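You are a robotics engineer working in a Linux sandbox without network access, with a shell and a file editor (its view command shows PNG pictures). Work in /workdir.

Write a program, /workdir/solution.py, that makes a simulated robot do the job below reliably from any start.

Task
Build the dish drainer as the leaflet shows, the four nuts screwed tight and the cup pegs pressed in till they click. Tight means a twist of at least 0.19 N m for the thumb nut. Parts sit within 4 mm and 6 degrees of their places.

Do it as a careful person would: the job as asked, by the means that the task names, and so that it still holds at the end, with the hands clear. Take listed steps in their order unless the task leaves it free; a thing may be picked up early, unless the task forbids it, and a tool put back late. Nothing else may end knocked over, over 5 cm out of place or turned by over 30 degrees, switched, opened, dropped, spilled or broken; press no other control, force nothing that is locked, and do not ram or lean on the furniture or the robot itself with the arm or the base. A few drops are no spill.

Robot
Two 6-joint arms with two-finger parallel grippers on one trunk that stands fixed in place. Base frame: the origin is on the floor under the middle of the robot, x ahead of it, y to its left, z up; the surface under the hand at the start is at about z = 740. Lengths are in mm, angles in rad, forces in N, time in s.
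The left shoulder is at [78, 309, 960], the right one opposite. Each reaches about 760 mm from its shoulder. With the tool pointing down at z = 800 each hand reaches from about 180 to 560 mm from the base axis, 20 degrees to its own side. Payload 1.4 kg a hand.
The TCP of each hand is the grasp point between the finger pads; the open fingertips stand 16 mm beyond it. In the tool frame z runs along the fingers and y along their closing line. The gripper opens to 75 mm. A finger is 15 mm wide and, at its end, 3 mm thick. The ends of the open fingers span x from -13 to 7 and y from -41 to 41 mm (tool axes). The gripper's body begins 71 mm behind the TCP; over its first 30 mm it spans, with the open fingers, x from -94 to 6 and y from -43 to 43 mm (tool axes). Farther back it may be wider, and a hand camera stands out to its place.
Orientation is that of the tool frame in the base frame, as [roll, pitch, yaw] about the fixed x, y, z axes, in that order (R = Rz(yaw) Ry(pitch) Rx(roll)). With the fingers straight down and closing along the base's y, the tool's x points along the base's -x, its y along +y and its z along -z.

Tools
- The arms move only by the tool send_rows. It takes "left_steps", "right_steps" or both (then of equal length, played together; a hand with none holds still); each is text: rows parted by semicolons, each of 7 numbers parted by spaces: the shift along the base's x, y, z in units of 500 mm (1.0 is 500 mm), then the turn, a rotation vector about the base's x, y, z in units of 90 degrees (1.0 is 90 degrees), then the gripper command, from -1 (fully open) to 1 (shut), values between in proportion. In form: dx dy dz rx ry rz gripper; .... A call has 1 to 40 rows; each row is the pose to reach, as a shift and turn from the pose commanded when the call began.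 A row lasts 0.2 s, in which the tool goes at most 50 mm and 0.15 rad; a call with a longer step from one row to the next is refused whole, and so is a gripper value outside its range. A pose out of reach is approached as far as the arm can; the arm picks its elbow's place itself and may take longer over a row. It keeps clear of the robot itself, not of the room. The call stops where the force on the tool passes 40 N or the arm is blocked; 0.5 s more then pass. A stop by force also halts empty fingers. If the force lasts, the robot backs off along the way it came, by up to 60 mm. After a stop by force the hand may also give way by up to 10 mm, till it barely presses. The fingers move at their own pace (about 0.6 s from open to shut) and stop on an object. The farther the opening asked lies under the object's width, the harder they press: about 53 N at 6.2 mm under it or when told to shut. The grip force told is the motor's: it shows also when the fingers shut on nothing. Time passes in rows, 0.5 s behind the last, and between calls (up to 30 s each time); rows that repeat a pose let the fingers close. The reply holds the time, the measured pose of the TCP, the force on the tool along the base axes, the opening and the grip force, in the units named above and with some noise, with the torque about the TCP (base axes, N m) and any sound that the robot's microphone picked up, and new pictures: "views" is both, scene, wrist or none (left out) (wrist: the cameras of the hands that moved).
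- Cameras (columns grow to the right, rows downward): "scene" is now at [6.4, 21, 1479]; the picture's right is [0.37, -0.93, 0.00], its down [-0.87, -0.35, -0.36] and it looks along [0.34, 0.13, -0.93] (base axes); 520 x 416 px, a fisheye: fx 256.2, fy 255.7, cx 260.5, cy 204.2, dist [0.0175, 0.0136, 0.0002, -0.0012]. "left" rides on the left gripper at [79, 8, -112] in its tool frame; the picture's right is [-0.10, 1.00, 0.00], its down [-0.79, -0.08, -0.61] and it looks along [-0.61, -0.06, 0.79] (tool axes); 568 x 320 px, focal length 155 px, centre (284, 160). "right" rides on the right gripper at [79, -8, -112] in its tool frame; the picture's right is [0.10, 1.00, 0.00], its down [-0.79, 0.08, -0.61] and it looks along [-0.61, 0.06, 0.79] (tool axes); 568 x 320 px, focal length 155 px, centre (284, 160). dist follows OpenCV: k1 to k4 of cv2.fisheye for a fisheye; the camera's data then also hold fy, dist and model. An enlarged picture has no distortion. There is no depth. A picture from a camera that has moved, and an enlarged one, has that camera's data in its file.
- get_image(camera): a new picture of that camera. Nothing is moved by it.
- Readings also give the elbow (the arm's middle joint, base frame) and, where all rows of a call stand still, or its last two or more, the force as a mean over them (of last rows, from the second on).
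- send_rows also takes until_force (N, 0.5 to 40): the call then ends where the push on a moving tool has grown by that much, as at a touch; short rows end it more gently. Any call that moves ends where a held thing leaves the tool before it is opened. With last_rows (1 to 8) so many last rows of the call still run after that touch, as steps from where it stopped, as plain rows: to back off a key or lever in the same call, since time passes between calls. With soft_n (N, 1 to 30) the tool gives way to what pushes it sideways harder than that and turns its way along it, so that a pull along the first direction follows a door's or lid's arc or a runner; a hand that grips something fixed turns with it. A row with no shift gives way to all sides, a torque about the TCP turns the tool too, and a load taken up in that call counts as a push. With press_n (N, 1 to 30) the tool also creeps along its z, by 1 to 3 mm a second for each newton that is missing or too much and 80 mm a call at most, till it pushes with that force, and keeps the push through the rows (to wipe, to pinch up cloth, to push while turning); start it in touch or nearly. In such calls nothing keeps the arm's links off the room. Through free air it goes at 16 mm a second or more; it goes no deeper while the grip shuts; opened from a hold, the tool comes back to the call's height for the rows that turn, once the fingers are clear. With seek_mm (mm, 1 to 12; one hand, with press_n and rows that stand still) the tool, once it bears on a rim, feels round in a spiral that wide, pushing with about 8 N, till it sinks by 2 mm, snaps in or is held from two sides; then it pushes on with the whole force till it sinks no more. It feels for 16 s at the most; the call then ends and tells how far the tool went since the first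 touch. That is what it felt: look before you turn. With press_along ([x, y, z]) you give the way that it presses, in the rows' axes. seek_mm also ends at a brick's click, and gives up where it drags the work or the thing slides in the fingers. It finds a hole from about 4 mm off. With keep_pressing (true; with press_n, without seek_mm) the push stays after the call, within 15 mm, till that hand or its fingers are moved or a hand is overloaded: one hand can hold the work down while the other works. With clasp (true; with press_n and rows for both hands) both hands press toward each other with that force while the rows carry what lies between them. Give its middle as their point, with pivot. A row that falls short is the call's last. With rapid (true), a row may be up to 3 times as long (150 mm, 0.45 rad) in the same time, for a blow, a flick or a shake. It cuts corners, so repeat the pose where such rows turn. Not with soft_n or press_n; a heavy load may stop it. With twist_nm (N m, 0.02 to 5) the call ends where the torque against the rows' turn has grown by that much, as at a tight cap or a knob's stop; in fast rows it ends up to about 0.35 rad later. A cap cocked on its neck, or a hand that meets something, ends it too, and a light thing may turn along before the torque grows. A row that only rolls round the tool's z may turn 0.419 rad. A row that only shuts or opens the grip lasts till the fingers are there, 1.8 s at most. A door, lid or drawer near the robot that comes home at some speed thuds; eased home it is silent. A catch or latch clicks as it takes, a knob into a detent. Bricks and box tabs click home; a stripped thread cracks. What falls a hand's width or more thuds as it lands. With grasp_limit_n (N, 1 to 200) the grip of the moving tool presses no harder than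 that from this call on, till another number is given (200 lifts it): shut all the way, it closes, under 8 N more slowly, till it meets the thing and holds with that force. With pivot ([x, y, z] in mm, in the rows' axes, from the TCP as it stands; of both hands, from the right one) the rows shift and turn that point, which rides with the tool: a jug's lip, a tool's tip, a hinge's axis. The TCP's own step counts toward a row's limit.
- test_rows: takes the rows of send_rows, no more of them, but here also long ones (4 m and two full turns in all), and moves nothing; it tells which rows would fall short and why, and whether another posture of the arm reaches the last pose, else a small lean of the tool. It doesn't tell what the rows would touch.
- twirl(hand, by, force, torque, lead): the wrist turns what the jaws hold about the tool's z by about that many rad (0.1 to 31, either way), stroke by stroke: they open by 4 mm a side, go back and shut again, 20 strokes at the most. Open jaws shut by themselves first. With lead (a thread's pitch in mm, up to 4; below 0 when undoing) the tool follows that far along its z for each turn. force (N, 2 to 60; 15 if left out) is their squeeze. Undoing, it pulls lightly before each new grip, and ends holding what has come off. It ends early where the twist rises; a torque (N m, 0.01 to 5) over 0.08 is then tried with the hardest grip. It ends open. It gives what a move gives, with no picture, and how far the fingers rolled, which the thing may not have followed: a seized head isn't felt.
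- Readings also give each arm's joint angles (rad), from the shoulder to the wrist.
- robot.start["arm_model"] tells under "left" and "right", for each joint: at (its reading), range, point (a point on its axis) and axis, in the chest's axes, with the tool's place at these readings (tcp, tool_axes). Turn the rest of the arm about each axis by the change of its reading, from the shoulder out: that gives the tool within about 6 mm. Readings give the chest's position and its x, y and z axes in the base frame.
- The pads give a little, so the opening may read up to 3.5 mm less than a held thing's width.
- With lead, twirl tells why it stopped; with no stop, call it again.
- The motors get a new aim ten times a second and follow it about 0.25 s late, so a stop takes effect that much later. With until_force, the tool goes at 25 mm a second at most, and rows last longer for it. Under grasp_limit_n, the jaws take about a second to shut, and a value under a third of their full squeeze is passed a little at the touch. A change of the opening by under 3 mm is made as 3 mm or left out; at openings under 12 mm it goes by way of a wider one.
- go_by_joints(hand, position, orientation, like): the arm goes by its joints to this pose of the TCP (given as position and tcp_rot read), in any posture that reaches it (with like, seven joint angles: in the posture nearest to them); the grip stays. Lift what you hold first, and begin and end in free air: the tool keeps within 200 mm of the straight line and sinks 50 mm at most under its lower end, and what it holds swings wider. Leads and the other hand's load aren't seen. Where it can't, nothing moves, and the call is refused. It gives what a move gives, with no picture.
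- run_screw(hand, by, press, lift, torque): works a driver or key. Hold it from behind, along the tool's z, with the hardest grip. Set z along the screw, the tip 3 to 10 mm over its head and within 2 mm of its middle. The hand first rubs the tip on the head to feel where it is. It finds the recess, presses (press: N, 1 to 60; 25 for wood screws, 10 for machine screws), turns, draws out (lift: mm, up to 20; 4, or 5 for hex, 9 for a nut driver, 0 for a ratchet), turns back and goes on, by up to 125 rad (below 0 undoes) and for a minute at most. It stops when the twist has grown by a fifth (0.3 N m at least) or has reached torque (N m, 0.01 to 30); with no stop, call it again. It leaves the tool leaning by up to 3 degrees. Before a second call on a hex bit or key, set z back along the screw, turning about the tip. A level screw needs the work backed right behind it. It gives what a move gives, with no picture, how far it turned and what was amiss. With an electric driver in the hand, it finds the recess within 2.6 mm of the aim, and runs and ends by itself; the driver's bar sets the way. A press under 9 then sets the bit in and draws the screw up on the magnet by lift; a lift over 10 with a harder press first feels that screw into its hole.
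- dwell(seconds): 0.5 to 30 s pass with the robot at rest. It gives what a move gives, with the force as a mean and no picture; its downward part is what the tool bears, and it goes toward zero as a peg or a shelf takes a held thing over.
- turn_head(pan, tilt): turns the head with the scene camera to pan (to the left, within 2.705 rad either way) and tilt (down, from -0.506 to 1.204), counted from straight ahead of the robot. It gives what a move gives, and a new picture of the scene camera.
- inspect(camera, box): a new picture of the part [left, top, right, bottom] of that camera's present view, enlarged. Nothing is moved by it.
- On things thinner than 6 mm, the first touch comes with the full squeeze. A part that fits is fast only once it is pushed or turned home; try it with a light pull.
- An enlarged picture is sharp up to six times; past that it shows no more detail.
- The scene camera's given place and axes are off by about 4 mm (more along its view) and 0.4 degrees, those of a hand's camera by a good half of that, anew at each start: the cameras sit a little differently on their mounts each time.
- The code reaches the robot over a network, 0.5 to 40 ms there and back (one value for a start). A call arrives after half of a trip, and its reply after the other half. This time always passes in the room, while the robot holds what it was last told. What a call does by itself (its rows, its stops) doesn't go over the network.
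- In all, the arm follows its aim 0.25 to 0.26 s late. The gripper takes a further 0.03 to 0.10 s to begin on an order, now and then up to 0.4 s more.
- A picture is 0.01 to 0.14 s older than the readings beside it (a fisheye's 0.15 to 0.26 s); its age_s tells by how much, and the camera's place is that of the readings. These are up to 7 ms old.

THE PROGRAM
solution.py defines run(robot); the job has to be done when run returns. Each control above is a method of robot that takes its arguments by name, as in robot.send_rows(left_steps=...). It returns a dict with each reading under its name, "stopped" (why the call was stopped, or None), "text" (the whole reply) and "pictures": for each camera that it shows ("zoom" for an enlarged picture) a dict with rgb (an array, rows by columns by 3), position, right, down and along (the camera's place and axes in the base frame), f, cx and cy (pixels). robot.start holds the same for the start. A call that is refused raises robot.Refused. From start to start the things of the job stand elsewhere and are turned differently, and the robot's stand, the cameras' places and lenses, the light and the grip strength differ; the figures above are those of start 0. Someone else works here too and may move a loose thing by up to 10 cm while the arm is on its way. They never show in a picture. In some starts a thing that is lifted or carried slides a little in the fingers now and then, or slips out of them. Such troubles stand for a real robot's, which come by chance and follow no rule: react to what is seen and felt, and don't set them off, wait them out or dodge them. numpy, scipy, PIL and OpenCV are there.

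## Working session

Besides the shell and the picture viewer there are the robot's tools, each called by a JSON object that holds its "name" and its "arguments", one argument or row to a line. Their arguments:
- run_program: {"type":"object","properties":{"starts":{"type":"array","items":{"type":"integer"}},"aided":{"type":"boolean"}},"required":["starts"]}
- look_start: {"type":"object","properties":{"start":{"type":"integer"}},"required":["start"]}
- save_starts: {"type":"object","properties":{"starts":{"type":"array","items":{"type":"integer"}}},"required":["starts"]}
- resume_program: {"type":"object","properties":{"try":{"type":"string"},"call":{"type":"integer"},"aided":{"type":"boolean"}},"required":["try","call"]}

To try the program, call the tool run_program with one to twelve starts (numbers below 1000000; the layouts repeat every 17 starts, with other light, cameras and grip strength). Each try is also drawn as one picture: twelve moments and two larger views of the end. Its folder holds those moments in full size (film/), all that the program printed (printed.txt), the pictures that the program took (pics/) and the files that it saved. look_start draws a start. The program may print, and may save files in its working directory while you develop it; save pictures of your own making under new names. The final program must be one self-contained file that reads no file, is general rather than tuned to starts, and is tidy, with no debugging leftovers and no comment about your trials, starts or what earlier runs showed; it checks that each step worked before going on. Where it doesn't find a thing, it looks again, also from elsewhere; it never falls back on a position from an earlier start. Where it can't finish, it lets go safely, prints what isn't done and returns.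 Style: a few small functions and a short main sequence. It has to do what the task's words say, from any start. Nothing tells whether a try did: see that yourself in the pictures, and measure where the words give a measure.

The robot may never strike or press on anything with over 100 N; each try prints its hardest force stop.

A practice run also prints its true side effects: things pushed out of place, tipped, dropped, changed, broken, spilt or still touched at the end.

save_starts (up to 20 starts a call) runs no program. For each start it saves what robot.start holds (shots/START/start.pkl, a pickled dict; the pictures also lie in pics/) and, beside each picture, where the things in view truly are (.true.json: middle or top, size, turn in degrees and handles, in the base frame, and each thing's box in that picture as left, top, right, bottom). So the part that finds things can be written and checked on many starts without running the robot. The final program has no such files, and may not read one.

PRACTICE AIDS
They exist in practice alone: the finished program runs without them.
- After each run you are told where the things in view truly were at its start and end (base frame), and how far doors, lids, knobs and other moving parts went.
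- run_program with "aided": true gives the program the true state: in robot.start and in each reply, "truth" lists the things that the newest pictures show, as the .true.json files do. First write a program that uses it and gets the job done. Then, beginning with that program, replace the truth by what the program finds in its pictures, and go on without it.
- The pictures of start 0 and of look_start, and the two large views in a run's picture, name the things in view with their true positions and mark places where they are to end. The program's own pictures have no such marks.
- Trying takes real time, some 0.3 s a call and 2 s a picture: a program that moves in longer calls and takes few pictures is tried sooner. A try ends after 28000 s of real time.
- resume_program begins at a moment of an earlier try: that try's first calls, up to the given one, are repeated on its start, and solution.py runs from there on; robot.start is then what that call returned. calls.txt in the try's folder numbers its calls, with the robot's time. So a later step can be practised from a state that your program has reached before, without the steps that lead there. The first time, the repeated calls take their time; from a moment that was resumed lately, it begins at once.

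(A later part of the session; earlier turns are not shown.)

View /workdir/runs/059_start167/film.png

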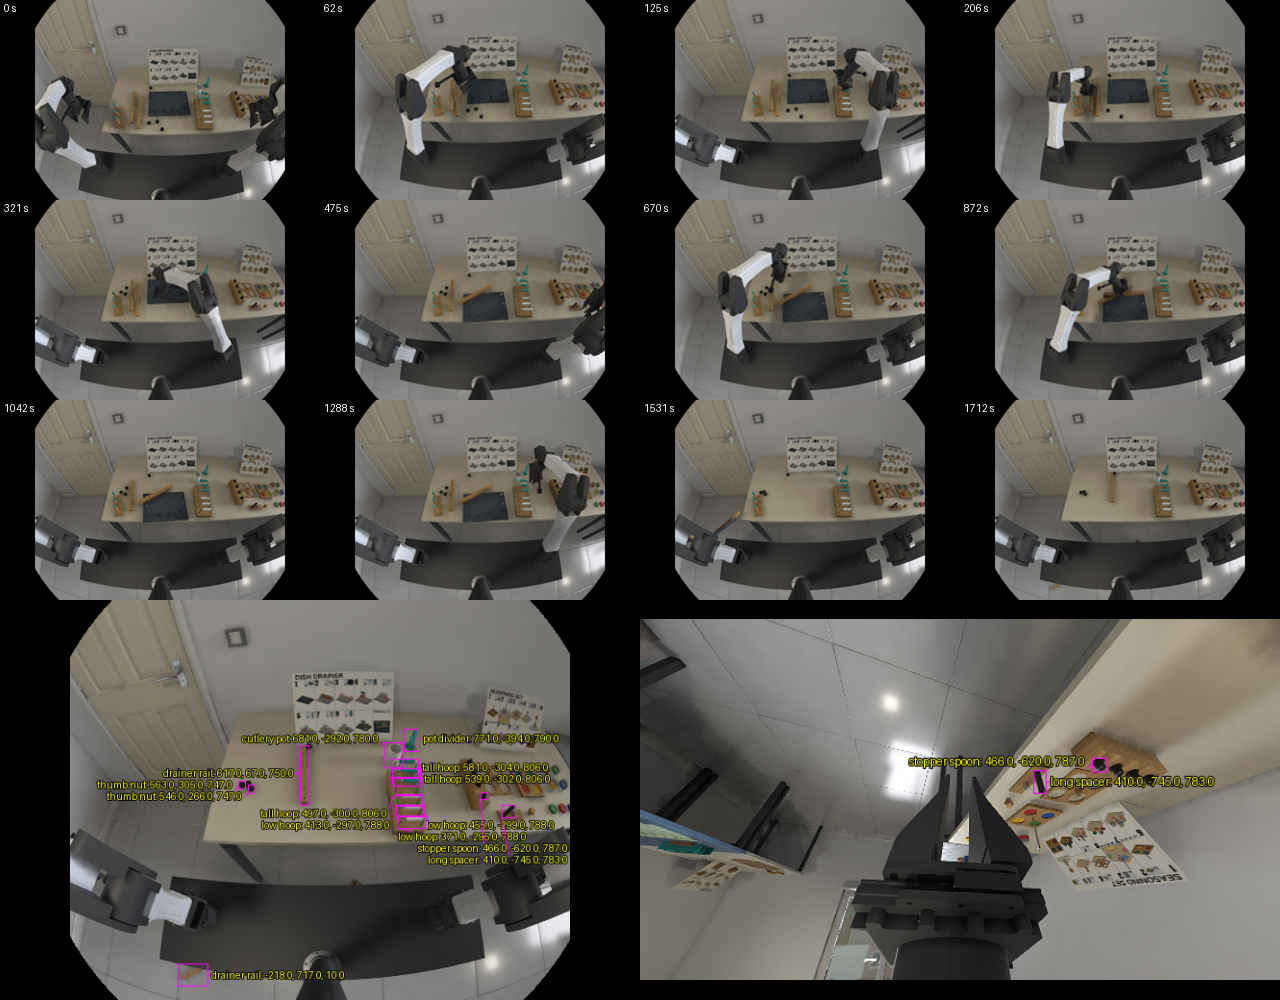

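```bash
cd /workdir; wc -l src/*.py; cat src/h_skills.py src/i_main.py
```

```text
  160 src/a_geom.py
  156 src/b_shapes.py
  247 src/c_vision.py
  178 src/d_hand.py
  157 src/e_survey.py
  299 src/f_plan.py
  170 src/g_world.py
  449 src/h_skills.py
  150 src/i_main.py
 1966 total
# ---------------------------------------------------------------- handling the parts

def look(world, hand, view, traced, slack, spots):
    """Fits some bodies to a view of the hand's camera and to enlargements of some spots (body, points)."""
    scene, slack = world.scene(), [loose(hand.wrist, 1.5 * PLAY)] + slack
    fit([view], traced, slack, scene, (4, 3, 2), 3)
    views = [view] + [v for v in (enlarge(world.robot, hand.name, view, apply(b.pose, p)) for b, p in spots) if v]
    share, _ = fit(views, traced, slack, scene, (5, 3, 2))
    hand.keep_play()
    debug("  look", {b.kind: round(float(s), 2) for b, s in share.items()}, *[f"{b.kind}:{gap(T, b.local) * K}" for b, T, _ in slack])  # DEV
    snap(views, traced, world, traced[0].kind)  # DEV
    return share


def around(body):
    return body, skin(body.kind)


def root_of(body):
    return body if body.parent is None else root_of(body.parent)


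def landmarks(world, body):
    """The thing on the table that a body rides on, and what else stands on that; of the drainer, only the large parts."""
    root = root_of(body)
    return [b for b in world.family(root) if b is root or root is not world.base or b.kind in ("rail", "pot")]


def standing_slack(body):
    """Hoops and pegs can lean in their holes."""
    return loose(body, SNUG + {"hoop": (0, 0, 0, 0, 0.04, 0), "peg": (0, 0, 0, 0.02, 0.02, 0)}.get(body.kind.split()[-1], np.zeros(6)))


def lose(world, part):
    part.put(part.pose)
    world.lost.add(part)
    world.untight = [nut for nut in world.untight if nut is not part]


def look_at(world, hand, part, search_mm, search_rad=0.06):
    """Finds exactly where a standing part is. A rail that was moved along itself looks much the same from close by."""
    root, *others = landmarks(world, part)
    own = [part] if part.solids and part is not root else []
    others = [b for b in others if b is not part]
    slack = [loose(b, 0.7, 0.7, 0.5, 0.01, 0.04, 0.01) for b in own] + [standing_slack(b) for b in others]
    before, view, shift = part.local, hand.view(), (search_mm, search_mm // 2 * 2 + 1)
    turn = 0 if root.kind in ROUND else (search_rad, int(search_rad * 40) * 2 + 1)
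    best_nudge(view, own + [root] + others, root, lattice(shift, shift, 0, 0, 0, turn), world.scene(), spacing=3)
    if "hoop" in part.kind:
        best_nudge(view, [part], part, lattice(0, 0, 0, 0, (0.08, 17), 0), world.scene(), spacing=3)
    if part.kind == "divider" and part is root:
        trials = [nudged(part.local, step) for step in lattice((2, 3), (2, 3), 0, 0, 0, (0.7, 11))]
        part.local = max(trials, key=lambda pose: support(view, part, pose, world.scene()))
    share = look(world, hand, view, own + [root] + others, [sliding(root, 4, 0.05)] + slack, [around((own + [root])[0])])
    slid_along = root.kind == "rail" and share[root] < 0.9 and root not in world.doubted
    if slid_along or max(share[b] for b in [root] + others) < 0.4:
        world.doubted |= {root} if slid_along else set()
        world.lost |= {root} - {world.base}
        raise Trouble(f"the {root.kind} is not where it was")
    world.unseen[part] = world.unseen[part] + 1 if own and share[part] < 0.4 else 0
    if world.unseen[part] > 2:
        lose(world, part)
    if world.unseen[part]:
        part.local = before
        raise Trouble(f"the {part.kind} is not seen where it was")


def come_down(hand, pose):
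    """Brings the open fingers down to a pose, or as near as they get without bearing on anything."""
    idle = hand.force[2]
    hand.settle(pose)
    if hand.force[2] - idle > 5:
        debug("  touch", hand.force, hand.pose[2, 3] - pose[2, 3])  # DEV
        hand.relax(1)
    if norm((hand.pose - pose)[:3, 3]) > 6:
        raise Trouble(f"something is in the way of the {hand.name} hand")


def approach(world, hand, part, pose):
    """Finds a part, and brings the open fingers round it: to a pose that moves with it."""
    grip, on_part = GRIPS[part.kind], inv(part.pose) @ pose
    if blind(pose):
        travel(world, hand, vantage(Room(world), pose, grip.opening), grip.opening)
        look_at(world, hand, part, 16)
    travel(world, hand, raised(part.pose @ on_part, grip.lift + 10), grip.opening)
    for height, search_mm in ((18, 16), (0, 4)):
        if not blind(pose):
            look_at(world, hand, part, search_mm)
        come_down(hand, raised(part.pose @ on_part, height))
    debug("  there", part.kind, hand.force, gap(part.pose @ on_part, hand.pose) * K)  # DEV


def close(hand, newtons):
    hand.set_opening(0, grasp_limit_n=newtons)
    hand.send([hand.aim] * (4 if newtons < 10 else 2))


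def take(world, plan):
    """Grips a part and lifts it clear of its seat. One that sticks, sits askew or slides far is set down again."""
    hand, part, grip = plan.hand, plan.part, GRIPS[plan.part.kind]
    approach(world, hand, part, plan.take)
    close(hand, 8)
    hand.pinch.local, hand.snapped, hand.origin = frame(PAD), False, (part.local, part.parent)
    hand.seat = inv(plan.hold @ frame(PAD))
    hand.held, part.parent, part.local = part, hand.pinch, hand.seat
    hand.set_opening(0, grasp_limit_n=200)
    start = hand.pose
    hand.go(raised(start, grip.lift), 10, hold=3)
    debug("  lifted", part.kind, hand.opening, hand.force, "%.1f" % (hand.aim - hand.read)[2, 3])  # DEV
    slid = note_slide(world, hand, hand.view())
    if hand.opening > grip.width + 3 or (hand.aim - hand.read)[2, 3] > 14 or slid > SLIDE:
        hand.go(raised(start, slid), 6)
        release(world, hand, *hand.origin)
        raise Trouble(f"the {part.kind} does not come away cleanly")


def foot_of(part):
    return skin(part.kind)[skin(part.kind)[:, 2] < 25]


def note_slide(world, hand, view):
    """Finds how far the held part has slid down in the fingers. That is its seat from now on."""
    part, before, scene = hand.held, hand.pinch.local, world.scene()
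    points, height = apply(part.pose, skin(part.kind)), part.place[2]
    depth = int(max(points[:, 2].max() - hand.pinch.place[2], 0)) + 7
    points = points[norm(points - hand.pinch.place) < 45]
    view = enlarge(world.robot, hand.name, view, [points + 8 * UP, points - depth * UP]) or view
    unmoved = support(view, part, part.pose, scene)
    best_nudge(view, [part], hand.pinch, np.outer(np.arange(-depth, 9), np.r_[hand.pinch.pose[2, :3], 0, 0, 0]), scene, 2.5, 2)
    debug("  slide", gap(before, hand.pinch.local)[:3], "%.2f %.2f" % (unmoved, support(view, part, part.pose, scene)))  # DEV
    if norm(gap(before, hand.pinch.local)) > 3.5 and 1 - support(view, part, part.pose, scene) < 0.65 * (1 - unmoved):
        correct_depth(hand, 0)
    else:
        hand.pinch.local = before
    return height - part.place[2]


def sight(world, hand, parent, wide):
    """Finds how the held part sits in the fingers, and where the thing is that it goes into."""
    part, view, neighbours = hand.held, hand.view(), landmarks(world, parent) if parent else []
    edge_on = "hoop" in part.kind
    slack = [(hand.pinch, frame(PAD), [1.5, 0.3, 1.5, 0.008, 0.001 if edge_on else 0.04, 0.008])]
    slack += [sliding(parent, 1.5, 0.01)] + [standing_slack(b) for b in neighbours[1:]] if parent else []
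    if wide:
        note_slide(world, hand, view)
    if wide and not edge_on:
        best_nudge(view, [part], hand.pinch, lattice((6, 9), 0, (3, 5), 0, (0.12, 9), 0), world.scene(), spacing=3)
    if wide and parent:
        best_nudge(view, neighbours, parent, lattice((14, 15), (14, 15), 0, 0, 0, (0.03, 5)), world.scene(), spacing=3)
    spots = [around(part)] if part.kind in ("rail", "nut") else [(part, np.vstack([foot_of(part), foot_of(part) - 20 * UP]))]
    share = look(world, hand, view, [part] + neighbours, slack, spots)
    if share[part] < 0.3 or max([share[b] for b in neighbours], default=1) < 0.4:
        hand.pinch.local, part.local = frame(PAD), hand.seat
        raise Trouble(f"the {part.kind} or its place is not to be seen")


def shaken(T, about, row, size):
    """A pose on a rosette round T, of that size in mm."""
    way = size * np.sin(1.257 * row) * np.array([np.cos(0.27 * row), np.sin(0.27 * row), 0])
    return shifted(turned(T, UP * 0.005 * size * np.sin(1.7 * row), about), way)


def line_up(world, hand, goal, parent):
    """Aims the held part at a pose on a parent, going by what the camera sees of both.
    A fading shake frees the joints each time, so that the mean of what they leave can be taken out."""
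    part, left = hand.held, []
    for i in range(6):
        sight(world, hand, parent, i == 0)
        target = parent.pose @ goal if parent else goal
        miss = norm(apply(target, foot_of(part)) - apply(part.pose, foot_of(part))).max()
        debug("  miss", gap(target, part.pose) * K)  # DEV
        left += [gap(hand.aim, hand.read)] * (i > 0)
        aim = hand.reading_at(target @ inv(part.pose) @ hand.pose)
        hand.slide(nudged(aim, -np.mean(left, 0)) if left else aim, 8, hold=0)
        if not parent or (i > 1 and miss < 3):
            return
        hand.send([shaken(hand.aim, part.place, row + 6 * i, 3 - 0.3 * row) for row in range(11)])


def lower(hand, floor, shake):
    """Lowers the part till it rests, shaking it where it enters or sticks."""
    part, level, rows = hand.held, hand.aim, itertools.count()
    top, idle, depth, stuck = part.place[2], hand.force[2], 0, 0
    while stuck < (6 if shake else 2):
        before = part.place[2]
        entering = shake and depth < 9
        end = top - before + (4 if entering or stuck else np.clip(before - floor, 4, 6))
        path = np.linspace(end - 4.5 if stuck else depth, end, 13 if entering or (shake and stuck) else 3)[1:]
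        sizes = shake * (len(path) > 2) * np.minimum(np.arange(len(path))[::-1] / 2, 1)
        hand.send([shaken(raised(level, -z), part.place, next(rows), size) for z, size in zip(path, sizes)])
        depth, stuck = end, stuck + 1 if before - part.place[2] < 1.2 or hand.force[2] - idle > 6 else 0
        debug("  lower %.1f" % (part.place[2] - floor), stuck, "%.1f" % hand.force[2], end=";")  # DEV
        if stuck and part.place[2] - floor < (7 if part.kind == "peg" else 3.5):
            break
    debug()  # DEV


def bear_down(hand):
    """Pushes the held part down till it yields no more; the joints' friction alone can stall a lighter touch."""
    for _ in range(4):
        before = hand.read[2, 3]
        hand.push(-5 * UP, (0, 0, 0))
        debug("  bear %.1f" % (before - hand.read[2, 3]), hand.force)  # DEV
        if before - hand.read[2, 3] < 1.8:
            return


def correct_depth(hand, error):
    """A picture tells the way to the held part better than its distance. A touch has shown its height to be out by so much,
    which says the less about that distance, the flatter the camera looks."""
    part = hand.held
    ray = unit(part.place - hand.camera.place)
    pose = shifted(part.pose, -error * ray * ray[2] / (ray[2] ** 2 + 0.05))
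    hand.pinch.local = frame(PAD)
    part.put(pose, hand.pinch)


def lift_off(hand, part):
    hand.go(raised(hand.pose, GRIPS[part.kind].lift + 8), 8)


def let_go(hand, part):
    """Opens the fingers by stages, so that a part has come to rest before it is free to tip, and lifts them."""
    hand.relax(-1)
    close(hand, 2)
    for _ in range(2):
        hand.set_opening(hand.opening + 3.4)
    lift_off(hand, part)


def release(world, hand, pose, parent):
    part = hand.held
    if parent is world.base and (part.kind == "nut" or (part.kind == "peg" and not hand.snapped)):
        world.untight.append(part)
    part.parent, part.local, hand.held = parent, pose, None
    let_go(hand, part)


def insert(world, hand, goal, parent):
    """Lowers the held part into its place. Where it comes to rest on the rim instead, that tells how to aim better.
    A nut is first set on the tip of its stud on purpose, since seat and tip lie too close together to tell apart."""
    part, grip = hand.held, GRIPS[hand.held.kind]
    floor = (parent.pose @ goal)[2, 3]
    for aside, farther in [(6, 0)] * (part.kind == "nut") + [(0, mm) for mm in (0, 0, 0, 2.5, -2.5, 5, -5)]:
        ahead = unit((part.place - hand.camera.place) * (1, 1, 0)) @ parent.pose[:3, :3]
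        line_up(world, hand, shifted(goal, grip.entry * UP + farther * ahead + aside * np.cross(UP, ahead)), parent)
        correct_depth(hand, 0)
        lower(hand, *((floor + grip.rim, 0) if aside else (floor, 3)))
        if part.kind == "nut":
            bear_down(hand)
        if part.kind == "peg" and hand.snapped:
            return
        sight(world, hand, parent, True)
        debug("  seated", aside, farther, gap(parent.pose @ goal, part.pose) * K)  # DEV
        *across, height = part.place - (parent.pose @ goal)[:3, 3]
        level = np.ptp(apply(part.pose, foot_of(part) * (1, 1, 0))[:, 2]) < 7.5
        beside_stud = part.kind == "nut" and height < -grip.seated
        if height < grip.seated and norm(across) < 6 and level and not (aside or beside_stud):
            return
        if grip.rim and abs(height - grip.rim) < 8 and (aside or part.kind != "nut"):
            correct_depth(hand, height - grip.rim)
        hand.go(raised(hand.pose, floor + grip.entry + 4 - part.place[2]), 6)
    if hand.origin[1] is None:
        hand.errand = hand.origin
        give(world, hand, *hand.errand)
        lose(world, part)
    raise Trouble(f"the {part.kind} does not go into its place")


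def give(world, hand, goal, parent):
    """Sets the held part into its place on a parent, or onto the table."""
    part, grip = hand.held, GRIPS[hand.held.kind]
    entry = grip.entry if parent else 12
    variants = goal @ turns_of(part.kind)
    poses = (parent.pose if parent else np.eye(4)) @ variants @ inv(part.pose) @ hand.pose
    cost = Room(world).cost(hand, poses, grip.width + 6, entry + 8)
    goal = variants[cost.argmin()]
    travel(world, hand, raised(poses[cost.argmin()], entry + 11))
    if parent:
        insert(world, hand, goal, parent)
    else:
        line_up(world, hand, raised(goal, entry), None)
        lower(hand, goal[2, 3], 0)
    if part.kind == "peg" and parent:
        push_home(hand)
    release(world, hand, goal, parent)
    look_at(world, hand, part, 4)
    if parent:
        part.local = goal


def carry(world, plan, goal, parent):
    plan.hand.errand = goal, parent
    take(world, plan)
    give(world, plan.hand, goal, parent)


def back_off(world, hand):
    """After a setback: notes what has slipped, lets go of what is not being carried, and lifts the hand."""
    part = hand.held
    if part and hand.opening < THINNEST:
        hand.held, place = None, part.place
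        part.local, part.parent = hand.origin
        if part.kind not in SLENDER or norm((part.place - place)[:2]) > 15:
            lose(world, part)
    hand.relax()
    if not hand.held and hand.grip > 0.9:
        hand.set_opening(hand.opening + 8)
    for height in (40, 25, 10):
        if hand.pose[2, 3] < TABLE_Z + 150 and np.isfinite(strain(hand.joints_to(raised(hand.pose, height)), 0.02)):
            with contextlib.suppress(Trouble):
                hand.go(raised(hand.pose, height), 8)
            return


def push_home(hand):
    """Pushes the gripped peg straight down, harder and harder, till it clicks."""
    start = apply(hand.read, PAD)
    for _ in range(12):
        if not hand.snapped and hand.force[2] < 30:
            hand.push(-3.5 * UP, (start - apply(hand.read, PAD)) * (0.7, 0.7, 0))
            debug("  press", apply(hand.read, PAD) - start, hand.force, hand.snapped)  # DEV


def press(world, peg):
    """Grips a peg afresh that stands in its socket, and pushes it home."""
    plan = plan_transfer(Room(world, [peg]), world.hands, peg, peg.pose)
    if not plan.hand:
        raise Trouble("there is no room to press a peg")
    approach(world, plan.hand, peg, plan.take)
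    plan.hand.snapped = False
    close(plan.hand, 8)
    close(plan.hand, 200)
    push_home(plan.hand)
    let_go(plan.hand, peg)
    if not plan.hand.snapped:
        raise Trouble("a peg does not click")


def screw(world, nut):
    """Turns a nut down its stud, stroke by stroke. Once it is snug, a slow stroke has to meet the full twist."""
    base, seat = world.base, frame((*nut.local[:2, 3], FLOOR + RAIL_HEIGHT))
    turn, snug, stops = 0.0, False, 0
    cost, hand, tilt, first, last = plan_strokes(Room(world, [nut]), world.hands, (base.pose @ seat)[:3, 3])
    debug("strokes", cost, np.degrees([tilt, first, last]))  # DEV
    if np.isinf(cost):
        raise Trouble("there is no room to turn a nut")

    def at(heading):
        return grasp(nut.place + GRIPS["nut"].heights[0] * UP, heading, tilt)

    def sweep(a, b, pace, **options):
        return hand.glide(lambda u: hand.reading_at(at(a + (b - a) * u)), pace, **options)["stopped"]

    approach(world, hand, nut, at(first))
    while turn < 60:
        close(hand, 200 if snug else 25)
        if abs(hand.opening - GRIPS["nut"].width) > 2.5:
            raise Trouble("the fingers have missed a nut")
        stopped = sweep(first, first - 0.35, 6, twist_nm=0.27) if snug else sweep(first, last, 24, twist_nm=0.2)
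        now = first - wrap(first - yaw_of(hand.pose @ frame(rotation=DOWN)) - 1) - 1
        debug("  stroke", np.degrees(first - now).round(), (hand.reply[hand.name + "_torque"][2] * 100).__round__(), "!" * bool(stopped), end=";")  # DEV
        hand.set_opening(35)
        turn += first - now
        left = max(nut.local[2, 3] - seat[2, 3] - (first - now) / (2 * np.pi), 0)
        nut.local = raised(seat, left)
        if snug:
            before = base.pose
            look_at(world, hand, nut, 8, 0.3)
            debug("  turns %.2f" % (turn / 6.283), "base", gap(before, base.pose) * K)  # DEV
            stops = stops + 1 if stopped or gap(before, base.pose)[5] < -0.06 else 0
            if stops >= (1 if left < 0.7 else 3):
                return lift_off(hand, nut)
        snug = bool(stopped) or (not snug and left == 0)
        sweep(now, first, 24)
    raise Trouble("a nut does not get tight")


def straighten(world, hoop):
    """Looks whether a hoop leans in its holes, and if so stands it upright with the fingertips. Tells whether it leaned."""
    seat = hoop.local = frame(hoop.local[:3, 3], rz(np.pi * round(yaw_of(hoop.local) / np.pi)))
    plan = plan_transfer(Room(world, [hoop]), world.hands, hoop, hoop.pose)
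    if not plan.hand:
        return False
    hand, on_hoop = plan.hand, inv(hoop.pose) @ plan.take
    on_hoop = raised(on_hoop, GRIPS[hoop.kind].heights[-1] - apply(on_hoop, PAD)[2])
    travel(world, hand, raised(hoop.pose @ on_hoop, 34), 19)
    look_at(world, hand, hoop, 8)
    leaning = abs(gap(seat, hoop.local)[4]) > 0.035
    debug("lean", hoop.kind, gap(seat, hoop.local) * K, leaning)  # DEV
    if leaning:
        come_down(hand, raised(hoop.pose @ on_hoop, 18))
        look_at(world, hand, hoop, 4)
        come_down(hand, hoop.pose @ on_hoop)
        close(hand, 8)
        hand.settle(world.base.pose @ seat @ on_hoop)
        let_go(hand, hoop)
    hoop.local = seat
    return leaning


def drag(world, plan, thing, shift):
    """Slides a thing over the table."""
    hand = plan.hand
    approach(world, hand, plan.part, plan.take)
    close(hand, 8)
    close(hand, 200)
    start = hand.pose
    with contextlib.suppress(Trouble):
        hand.go(shifted(start, shift), 8)
        hand.settle(shifted(start, shift), within=3)
    debug("  pulled", thing.kind, hand.force, hand.opening, hand.pose[:3, 3] - start[:3, 3])  # DEV
    moved = (hand.pose - start)[:3, 3] * (1, 1, 0)
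    thing.local = shifted(thing.local, moved)
    world.slid[thing] += moved
    hand.relax()
    hand.set_opening(hand.opening + 14)
    lift_off(hand, plan.part)
    look_at(world, hand, thing, 16)


def slide_aside(world, thing, shift):
    """Clears a thing's way of small things and slides it. Tells whether the way could be cleared."""
    path = distance_to(hull_mask(np.vstack([extent([thing]), extent([thing]) + shift]))) < 10
    for other in small_things(world, thing):
        if in_way(thing, shift[None], other)[0]:
            cost, plan, spot = plan_rest(world, other, avoid=path)
            if cost > 7:
                world.stuck.add(other)
                return False
            debug("rest", other.kind, other.place, spot[:3, 3], cost, plan.hand.name)  # DEV
            carry(world, plan, spot, None)
    plan = plan_drag(world, thing, shift) if shift.any() else NO_WAY
    debug("shift", shift, thing.kind, plan.cost)  # DEV
    if plan.hand:
        drag(world, plan, thing, shift)
    return True


def return_holders(world):
    """Slides the holders that were pulled aside back to near where they stood."""
    for holder in world.holders:
        way = world.slid[holder]
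        shifts = np.vstack([lathe(0, 0, [(24, 0)], 12), np.zeros(3)]) - way
        cost = slide_costs(world, holder, shifts) + norm(shifts) / 100
        if norm(way) > ASTRAY and np.isfinite(cost.min()):
            slide_aside(world, holder, shifts[cost.argmin()])


# ---------------------------------------------------------------- the leaflet's steps

STEPS = {"rail": [(0, y, FLOOR) for y in RAIL_Y],
         "nut": [(x, y, FLOOR + RAIL_HEIGHT + THREAD) for x in (-STUD_X, STUD_X) for y in RAIL_Y],
         "tall hoop": [(x, np.mean(RAIL_Y), FLOOR) for x in HOOP_X[:3]],
         "low hoop": [(x, np.mean(RAIL_Y), FLOOR) for x in HOOP_X[3:]],
         "peg": [(x, y, FLOOR) for x, y in SOCKETS],
         "pot": [(*RING, FLOOR)],
         "divider": [(*RING, FLOOR + 4)]}


def spare(world, kind):
    return [b for b in world.standing() if b.kind == kind and b.parent is not world.base]


def open_places(world, kind):
    built = [b.local[:3, 3] for b in world.kit if b.kind == kind and b.parent is world.base]
    return [place for place in STEPS[kind] if all(norm(place - other) > 12 for other in built)]


def jobs_left(world, now):
    jobs = []
    for kind in STEPS:
        sides = {"left" if b.place[1] > 0 else "right" for b in spare(world, kind)}
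        hands = list(SIDE) if kind == "nut" or not sides else sides
        jobs += [(hands, place, 1 if kind == now else 0.5) for place in open_places(world, kind)]
    return jobs


def choose_places(world, kind, parts):
    """The places to fill next: the farthest from the parts first, so that nothing is in the way later."""
    places, side = open_places(world, kind), shoulder("left" if parts[0].place[1] > 0 else "right")
    return places if kind == "nut" else [max(places, key=lambda place: norm(apply(world.base.pose, place) - side))]


def easiest(world, parts):
    """The easiest transfer of one of some like parts into the drainer, and its place there."""
    places = [frame(place) for place in choose_places(world, parts[0].kind, parts)]
    options = [(plan_transfer(room, world.hands, part, world.base.pose @ goal), goal)
               for part in parts for room in [Room(world, [part])] for goal in places]
    return min(options, key=lambda option: option[0].cost)


def add_part(world, kind):
    """Builds in the easiest part of a kind. If even that is awkward, hands it on by way of the table or makes room for it."""
    base, parts = world.base, spare(world, kind)
    if not parts:
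        raise Trouble(f"no {kind} is to be found")
    plan, goal = easiest(world, parts)
    debug("plan", kind, plan.cost, plan.hand and plan.hand.name, plan.part.place, goal[:3, 3])  # DEV
    if plan.cost > 3 and not plan.part.parent:
        cost, first, spot = plan_rest(world, plan.part, base.pose @ goal)
        if cost < plan.cost:
            debug("relay", cost, spot[:3, 3])  # DEV
            return carry(world, first, spot, None)
    if plan.cost > 3:
        cost, thing, shift = plan_room(world, plan.part, lambda: easiest(world, [plan.part])[0].cost)
        if cost + 1.2 < plan.cost:
            debug("relay", cost)  # DEV
            return slide_aside(world, thing, shift)
    if not plan.hand:
        raise Trouble(f"no hand can bring a {kind} to its place")
    carry(world, plan, goal, base)


def do_step(world, kind):
    """Builds in all parts of one kind; each nut or peg is made fast before the next is fetched."""
    if world.step != kind:
        return_holders(world)
        world.step = kind
    world.stuck.clear()
    while not slide_aside(world, world.base, plan_shift(world, jobs_left(world, kind))):
        continue
    for _ in range(20):
        checkpoint(world, f"{kind}{len(open_places(world, kind))}{'s' * len(world.untight)}")  # DEV
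        if world.untight:
            {"nut": screw, "peg": press}[kind](world, world.untight[0])
            world.untight.pop(0)
        elif open_places(world, kind):
            add_part(world, kind)
        else:
            return
        world.whim = 0
    raise Trouble(f"the {kind}s get no nearer to their places")


def build(world):
    """Goes through the leaflet's steps from wherever the work stands."""
    for hand in world.hands:
        if hand.held:
            give(world, hand, *hand.errand)
    for kind in STEPS:
        if open_places(world, kind) or any(part.kind == kind for part in world.untight):
            checkpoint(world, kind)  # DEV
            do_step(world, kind)
    checkpoint(world, "end")  # DEV
    hoops = [b for b in world.standing() if b.kind == "tall hoop"]
    for _ in range(3):
        if not [hoop for hoop in sorted(hoops, key=lambda b: -b.local[0, 3]) if straighten(world, hoop)]:
            break


def get_ready(world):
    """Frees the hands from where they are, takes stock of the table and makes sure of the arms."""
    for hand in world.hands:
        back_off(world, hand)
    survey(world)
    for hand in world.hands:
        if len(hand.sightings) < 4:
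            calibrate_camera(world, hand)
            calibrate_arm(world, hand)
    search_by_hand(world)


def attempt(*steps):
    """Runs some steps till one fails. Tells whether all worked."""
    try:
        for step in steps:
            step()
        return True
    except Trouble as trouble:
        print("Setback:", trouble)
        debug("SETBACK", trouble, [f.name for f in traceback.extract_tb(trouble.__traceback__)][1:], CALLS[0])  # DEV
        return False


def leave_off(world, hand):
    """Sets down what a hand still holds, where it came from or else on the table, and takes the hand away."""
    attempt(lambda: back_off(world, hand))
    if hand.held:
        attempt(lambda: give(world, hand, *hand.origin))
    if hand.held:
        attempt(lambda: back_off(world, hand), lambda: give(world, hand, free_spot(world, hand), None))
    attempt(lambda: back_off(world, hand), lambda: park(world, hand))


def left_to_do(world):
    return ([f"{kind} not built in" for kind in STEPS for _ in open_places(world, kind)]
            + [f"{part.kind} not fast" for part in world.untight]
            + [f"{holder.kind} not put back" for holder in world.holders if norm(world.slid[holder]) > 50])


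def run(robot, world=None):
    world, setbacks = world or World(robot), collections.Counter()
    while max(setbacks.values(), default=0) < 7 and not attempt(lambda: get_ready(world), lambda: build(world)):
        setbacks[len(left_to_do(world))] += 1
        world.whim = setbacks[len(left_to_do(world))] - 1
    for hand in world.hands:
        leave_off(world, hand)
    print("Not done: " + ", ".join(left_to_do(world)) if left_to_do(world) else "The drainer is built.")
```

```bash
cd /workdir; cat src/g_world.py src/d_hand.py
```

```text
# ---------------------------------------------------------------- what the robot knows of the table

CERTAIN = {"nut": 0.62, "rail": 0.47, "pot": 0.35, "divider": 0.35}


class World:
    def __init__(self, robot):
        self.robot, self.hands = robot, [Hand(robot, name) for name in SIDE]
        kinds = ["base", "hoop holder", "peg holder", "rail", "rail", "divider", "pot"] + ["nut"] * 4
        self.kit = [Body(kind, on_table(0, 0)) for kind in kinds]
        self.base, hoops, pegs = self.kit[:3]
        self.kit += [Body("tall hoop" if i > 2 else "low hoop", frame((42 * (i - 2.5), 0, 5)), hoops) for i in range(6)]
        self.kit += [Body("peg", frame((55 * i, 0, 5)), pegs) for i in (-1, 0, 1)]
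        self.head, self.trunk = Body("head", np.eye(4)), Body("trunk", np.eye(4))
        self.lost, self.untight = set(self.kit[:len(kinds)]), []
        self.clutter, self.table = np.full(MAP_SIZE, TABLE_Z, np.float32), np.zeros(MAP_SIZE, bool)
        self.holders, self.slid, self.stuck = [hoops, pegs], {body: np.zeros(3) for body in self.kit}, set()
        self.unseen, self.doubted, self.step, self.whim = collections.Counter(), set(), None, 0

    def standing(self, without=()):
        gone = [*without, *self.lost, *[hand.tool for hand in self.hands]]
        return [body for body in self.kit if not any(body.rides_on(other) for other in gone)] + [self.trunk]

    def missing(self):
        return [body for body in self.kit if body in self.lost and body.kind not in SLENDER]

    def scene(self):
        return self.standing() + [body for hand in self.hands for body in hand.bodies + [hand.held] if body]

    def family(self, body):
        return [other for other in self.kit if other.rides_on(body)]


def travel(world, hand, goal, opening=None):
    """Takes a hand to a pose, with the other one out of the way."""
    for other in world.hands:
        if other is not hand:
            park(world, other)
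    move(world, hand, goal, opening)


def move(world, hand, goal, opening=None):
    stops = plan_route(Room(world), hand, goal, max(hand.opening, opening or 0))
    if norm(hand.true_pose(stops[0])[:3, 3] - hand.pose[:3, 3]) > 5:
        hand.go(hand.true_pose(stops[0]), 25)
    if opening is not None:
        hand.grip = 1 - 2 * opening / FULL_OPENING
    hand.swing(stops[1:])
    hand.go(goal, 20)


def park(world, hand):
    s = SIDE[hand.name]
    aside = tool_pose(shoulder(hand.name) + (50, s * 240, 60), 1.35 * s, 0.35)
    if norm(hand.pose[:3, 3] - aside[:3, 3]) > 30:
        move(world, hand, aside)


def search(world, top, bodies, anywhere=True):
    """Looks for some things in a view from above. Those that it does not show are lost."""
    for body in bodies:
        world.lost.add(body)
        before = body.local
        quality = find(top, body, world.family(body), world.scene(), anywhere)
        if not anywhere and norm(gap(before, body.local) * MM) < 14:
            body.local = before
        debug("find" if anywhere else "check", body.kind, round(quality, 2), body.place)  # DEV
        if quality > CERTAIN.get(body.kind, 0.2):
            world.lost.remove(body)


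def map_table(world, top):
    """Notes where the table is sure to be, and what else stands around."""
    busy = unexplained(top, world.scene())
    if not any(way.any() for way in world.slid.values()):
        points = extent(world.standing()[:-1])
        box = hull_mask(corners(*zip(points.min(0), points.max(0))))
        world.table |= hull_mask(points) | (box & (distance_to(busy) > 10) & paint_masks(top)[PAINT["table"]])
    world.clutter = clutter_heights(top, busy & (MAP[..., 0] > MAP[world.table][:, 0].min()))


def head_view(world):
    """The table from above, through the head's camera. At first the robot's own plate shows how far that camera is off."""
    world.robot.turn_head(pan=0.0, tilt=1.0)
    boxes = [[left, top, left + 110, top + 110] for top in (100, 200) for left in (55, 155, 255, 355)]
    pictures = [world.robot.inspect(camera="scene", box=box)["pictures"]["zoom"] for box in boxes]
    views = [View(picture, Body("camera", camera_pose(picture), world.head)) for picture in pictures]
    if world.base in world.lost:
        top, plate = top_view(views), Body("plate", np.eye(4))
        best_nudge(top, [plate], plate, lattice((16, 17), (16, 17), 0, 0, 0, 0), [plate], spacing=2)
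        fit([top], [plate], [loose(plate, 7, 7, 8, 0, 0, 0.007)], [plate], (6, 4, 3, 2), 1)
        world.head.local = inv(plate.local) @ world.head.local
        debug("head", gap(np.eye(4), world.head.local) * K)  # DEV
    return top_view(views)


def survey(world):
    """Finds all that stands on the table."""
    for hand in world.hands:
        park(world, hand)
    top = head_view(world)
    in_view = distance_to(covered(top, [world.trunk])) > 12
    search(world, top, [b for b in world.standing()[:-1] if b.parent is None and in_view[cells_of(b.place)]], False)
    search(world, top, world.missing())
    snap([top], world.standing()[:-1], world, "survey")  # DEV
    if world.base in world.lost:
        raise Trouble("the base is not to be seen")
    map_table(world, top)


def search_by_hand(world):
    """Looks for the lost things with the hands' cameras, first where the robot hides the table from its head."""
    for x, y in itertools.product((210, 400, 600), (-100, 100, -330, 330)):
        hand = world.hands[y < 0]
        if world.missing() and not hand.held:
            for pose in viewpoints(world, hand, np.array([x, y, TABLE_Z]), 1, (150, 200)):
                travel(world, hand, pose)
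                top = top_view([hand.view()])
                search(world, top, world.missing())
                snap([top], world.standing()[:-1], world, "hand")  # DEV


def calibrate_camera(world, hand):
    """Finds how the camera sits on the gripper, by the fingertips."""
    hand.set_opening(60)
    view, slack = hand.view(), [loose(hand.camera, 2, 2, 2, 0.003, 0.003, 0.003)]
    fit([view], hand.fingers, slack, world.scene(), (4, 3, 2), 2)
    tips = [apply(finger.pose, (0, 0, z)) for finger in hand.fingers for z in (16, -20)]
    share, _ = fit([enlarge(world.robot, hand.name, view, tips)], hand.fingers, slack, world.scene(), (5, 3, 2))
    debug("camera", gap(slack[0][1], hand.camera.local) * K, list(share.values()))  # DEV


def viewpoints(world, hand, target, count, heights):
    """Poses, as unlike each other as may be, from which the hand's camera has a good view of a point."""
    rng, room = np.random.default_rng(0), Room(world)
    draws = rng.uniform((-280, -250, heights[0], -np.pi, -0.25), (60, 250, heights[1], np.pi, 0.45), (1500, 5))
    poses = np.array([tool_pose(target + draw[:3], *draw[3:]) for draw in draws])
    seen = (np.linalg.inv(poses @ hand.camera.local) @ np.r_[target, 1])[:, :3]
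    postures = hand.joints_to(poses)
    off_axis = np.arccos(unit(seen) @ unit(np.array([0, -0.3, 1])))
    cost = strain(postures) + off_axis + norm(seen) / 500
    good = np.argsort(cost)[:250]
    good = good[np.isfinite(cost[good]) & (off_axis[good] < 0.5) & (room.clearance(poses[good], hand_skin(60), True) > 30)]
    chosen = list(good[:1])
    while 0 < len(chosen) < count:
        unlike = norm((postures[good, None] - postures[chosen]) * (2, 1, 1, 1.5, 1.5, 1)).min(1)
        chosen.append(good[(unlike - cost[good]).argmax()])
    return sorted(poses[chosen], key=lambda T: hand.joints_to(T)[5])


def calibrate_arm(world, hand):
    """Finds the errors of an arm's joints from views of the base."""
    base, hand.sightings = world.base, []
    for pose in viewpoints(world, hand, base.place, 7, (160, 220)):
        travel(world, hand, pose)
        view, slack, scene = hand.view(), [loose(hand.wrist, 2 * UNKNOWN_ARM)], world.scene()
        before = hand.pose  # DEV
        best_nudge(view, [base], hand.wrist, lattice(0, 0, 0, (0.12, 17), (0.12, 17), (0.09, 5)), scene, blur=2, spacing=6)
        fit([view], [base], slack, scene, (6, 4, 3))
        halves = [apply(base.pose, corners(x, (-110, 110), (0, 40))) for x in ((-150, 0), (0, 150))]
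        views = [v for v in (enlarge(world.robot, hand.name, view, half) for half in halves) if v]
        share, information = fit(views or [view], [base], slack, scene, (4, 3, 2))
        debug(hand.name, "share %.2f" % share[base], hand.pose[:3, 3] - before[:3, 3], rotvec(hand.pose @ inv(before)) * 1e3)  # DEV
        if share[base] > 0.6:
            hand.learn(information * 0.1)
    debug("zero", hand.zero * 1e3, hand.shift)  # DEV
    if len(hand.sightings) < 4:
        raise Trouble(f"the {hand.name} hand does not see the base where it should be")


# ---------------------------------------------------------------- one arm with its gripper and camera

FULL_OPENING, THINNEST = 75.0, 8.0
TOOL_TO_WRIST = frame(-WRIST_TO_TCP)
PAD, EYE = np.array([-1.5, 0, 9]), np.array([79, 0, -112])
PLAY = np.array([1.0, 1.0, 1.0, 0.009, 0.009, 0.009])
JOINT_STIFFNESS = np.array([400e3, 400e3, 400e3, 10e3, 10e3, 10e3])
UNKNOWN_ARM = np.array([7.0, 7.0, 7.0, 0.06, 0.06, 0.05])


def tool_pose(point, heading=0.0, tilt=0.0):
    """Fingers down at a point, the camera looking toward the heading, the tips leaning that way by the tilt."""
    return frame(point, rz(heading) @ ry(-tilt) @ DOWN)


def eased(count):
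    u = np.arange(1, count + 1) / count
    return 0.3 * u + 0.7 * (u - np.sin(2 * np.pi * u) / (2 * np.pi))


class Hand:
    """Poses given to its methods are true ones; the joints' zero errors and play lie between them and the readings."""

    def __init__(self, robot, name):
        self.robot, self.name = robot, name
        self.zero, self.shift, self.play = np.zeros(6), np.zeros(3), np.eye(4)
        self.sightings, self.errand, self.origin, self.seat = [], None, None, None
        self.wrist = Body("wrist", np.eye(4))
        self.tool = Body("palm", inv(TOOL_TO_WRIST), self.wrist)
        self.fingers = [Body(kind, np.eye(4), self.tool) for kind in ("finger+", "finger-")]
        self.pinch = Body("pinch", frame(PAD), self.tool)
        self.bodies, self.held, self.grip, self.snapped = [self.tool] + self.fingers, None, -1.0, False
        self.note(robot.start)
        self.aim = self.read
        self.camera = Body("camera", inv(self.read) @ camera_pose(robot.start["pictures"][name]), self.tool)

    def note(self, reply):
        """Takes in the readings of a reply."""
        self.reply, key = reply, self.name + "_"
        self.snapped |= bool(re.search("heard:.*(snap|click)", reply["text"]))
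        self.read = frame(reply[key + "position"], Rotation.from_euler("xyz", reply[key + "tcp_rot"]).as_matrix())
        self.opening, self.force = reply[key + "opening"], np.array(reply[key + "contact_force"])
        self.joints = self.joints_near(self.read, np.delete(reply[key + "joint angles"], 2))
        self.wrist.local = self.true_pose(self.joints) @ self.play @ TOOL_TO_WRIST
        for finger, s in zip(self.fingers, (1, -1)):
            finger.local = frame((0, s * max(self.opening, 0) / 2, 0))
        return reply

    def joints_near(self, T, otherwise, within=0.05):
        q = joints_for(self.name, T)
        return q if abs(q - otherwise).max() < within else otherwise

    def true_pose(self, joints):
        return shifted(chain(self.name, joints + self.zero)[2], self.shift)

    def joints_to(self, T):
        return joints_for(self.name, shifted(T, -self.shift)) - self.zero

    def reading_at(self, T):
        """What the arm would read with the tool truly at T."""
        q = self.joints_to(T @ inv(self.play))
        if np.isnan(q).any():
            raise Trouble(f"the {self.name} hand cannot reach {T[:3, 3].round()}")
        return chain(self.name, q)[2]

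    @property
    def pose(self):
        return self.tool.pose

    def send(self, aims, **options):
        for i in range(0, len(aims), 40):
            rows = [np.r_[(T[:3, 3] - self.aim[:3, 3]) / 500, rotvec(T @ inv(self.aim)) / (np.pi / 2), self.grip]
                    for T in aims[i:i + 40]]
            text = ";".join(" ".join(f"{v:.6f}" for v in row) for row in rows)
            try:
                reply = self.note(self.robot.send_rows(**{self.name + "_steps": text}, **options))
            except self.robot.Refused as refusal:
                raise Trouble(f"a move was refused: {refusal}")
            last, short = aims[i:i + 40][-1], f"{self.name} hand out of reach" in reply["text"]
            self.aim = self.read if reply["stopped"] or short else last
            if self.held and self.opening < THINNEST:
                raise Trouble(f"the {self.held.kind} is not in the {self.name} hand")
            if short and norm(gap(self.read, last) * MM) > 14:
                raise Trouble(f"the {self.name} arm falls short of {last[:3, 3].round()}")
            if reply["stopped"] and "twist_nm" not in options:
                raise Trouble(f"the {self.name} arm was stopped: {reply['stopped']}")
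            if reply["stopped"]:
                break
        return reply

    def glide(self, at, pace, hold=1, **options):
        """Follows the aims at(u), u from 0 to 1, at no more than pace mm a row."""
        marks = [at(u) for u in np.linspace(0, 1, 9)]
        steps = np.array([gap(A, B) for A, B in zip(marks, marks[1:])])
        count = int(8 * 1.7 * max(norm(steps[:, :3]).max() / pace, norm(steps[:, 3:]).max() / min(0.12, pace / 200))) + 1
        return self.send([at(u) for u in eased(count)] + [marks[-1]] * hold, **options)

    def swing(self, route, pace=40):
        """Goes through a list of joint postures."""
        self.play = np.eye(4)
        for goal in route:
            start = self.joints_near(self.aim, self.joints)
            self.glide(lambda u: chain(self.name, start + u * (goal - start))[2], pace, hold=0)

    def slide(self, aim, pace=20, **options):
        """Moves the aim in a straight line."""
        start, step = self.aim, gap(self.aim, aim)
        return self.glide(lambda u: nudged(start, u * step), pace, **options)

    def go(self, T, pace=20, **options):
        return self.slide(self.reading_at(T), pace, **options)

    def settle(self, T, within=0.6):
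        """Goes to T and takes out what the joints' friction leaves, unless something is in the way."""
        goal, idle = self.reading_at(T), self.force
        self.slide(goal if norm(goal[:3, 3] - self.read[:3, 3]) > 3 else self.aim @ inv(self.read) @ goal, 10)
        for _ in range(4):
            miss = (goal - self.read)[:3, 3]
            if norm(miss * (1, 1, 0.5)) < within or norm(self.force - idle) > 16:
                break
            self.send([shifted(self.aim, 0.8 * miss.clip(-5, 5))])

    def relax(self, lift=0.0):
        """Stops pressing on whatever the hand touches."""
        self.slide(raised(self.read, lift))

    def push(self, force, shift):
        """Bends the soft joints so that the pads push with that much more force, and shifts the aim."""
        points, axes, T = chain(self.name, self.joints)
        bend = np.cross(axes, apply(T, PAD) - points) @ force / JOINT_STIFFNESS
        return self.slide(shifted(chain(self.name, self.joints_near(self.aim, self.joints, 0.4) + bend)[2], shift), 6, hold=2)

    def set_opening(self, width, **options):
        self.grip = float(np.clip(1 - 2 * width / FULL_OPENING, -1, 1))
        return self.send([self.aim] * 2, **options)

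    def view(self):
        reply = self.send([self.aim], views="wrist")
        return View(reply["pictures"][self.name], self.camera)

    def keep_play(self):
        """Keeps what a picture has shown about the tool's pose for the next small moves."""
        self.play = inv(self.true_pose(self.joints)) @ self.pose

    def learn(self, information):
        """Refits the joints' zero errors with one more sighting: the tool's pose now, known to that information."""
        noise = np.linalg.inv(information + 1e-6 * np.eye(6)) + np.diag(PLAY ** 2)
        self.sightings.append((self.joints, self.wrist.pose, np.linalg.inv(noise)))
        prior = np.diag(1 / np.array([0.02, 0.02, 0.02, 0.06, 0.04, 0.04, 2.5, 2.5, 1.5]) ** 2)
        for _ in range(3):
            H, g = prior.copy(), -prior @ np.r_[self.zero, self.shift]
            for q, seen, weight in self.sightings:
                points, axes, T = chain(self.name, q + self.zero)
                W = shifted(T, self.shift) @ TOOL_TO_WRIST
                R = W[:3, :3]
                J = np.block([[R.T @ np.cross(axes, points[5] - points).T, R.T], [R.T @ axes.T, np.zeros((3, 3))]])
                miss = gap(W, seen)
                weight = weight / (1 + miss @ weight @ miss / 30)
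                H, g = H + J.T @ weight @ J, g + J.T @ weight @ miss
            step = np.linalg.solve(H, g)
            self.zero, self.shift = self.zero + step[:6], self.shift + step[6:]
        self.play = np.eye(4)
        self.note(self.reply)


def enlarge(robot, name, view, points, margin=6.0):
    """An enlarged view around some points; None if they lie outside the view."""
    pixels, depth = view.project(np.reshape(points, (-1, 3)))
    pixels = pixels[(depth > 20) & view.holds(pixels, 0)]
    if not len(pixels):
        return None
    low, high = pixels.min(0) - margin, pixels.max(0) + margin
    half = view.size / 2 * np.clip(((high - low) / view.size).max(), 1 / 6, 1)
    middle = np.clip((low + high) / 2, half, view.size - half)
    box = [int(v) for v in np.r_[middle - half, middle + half]]
    return View(robot.inspect(camera=name, box=box)["pictures"]["zoom"], view.camera)
```

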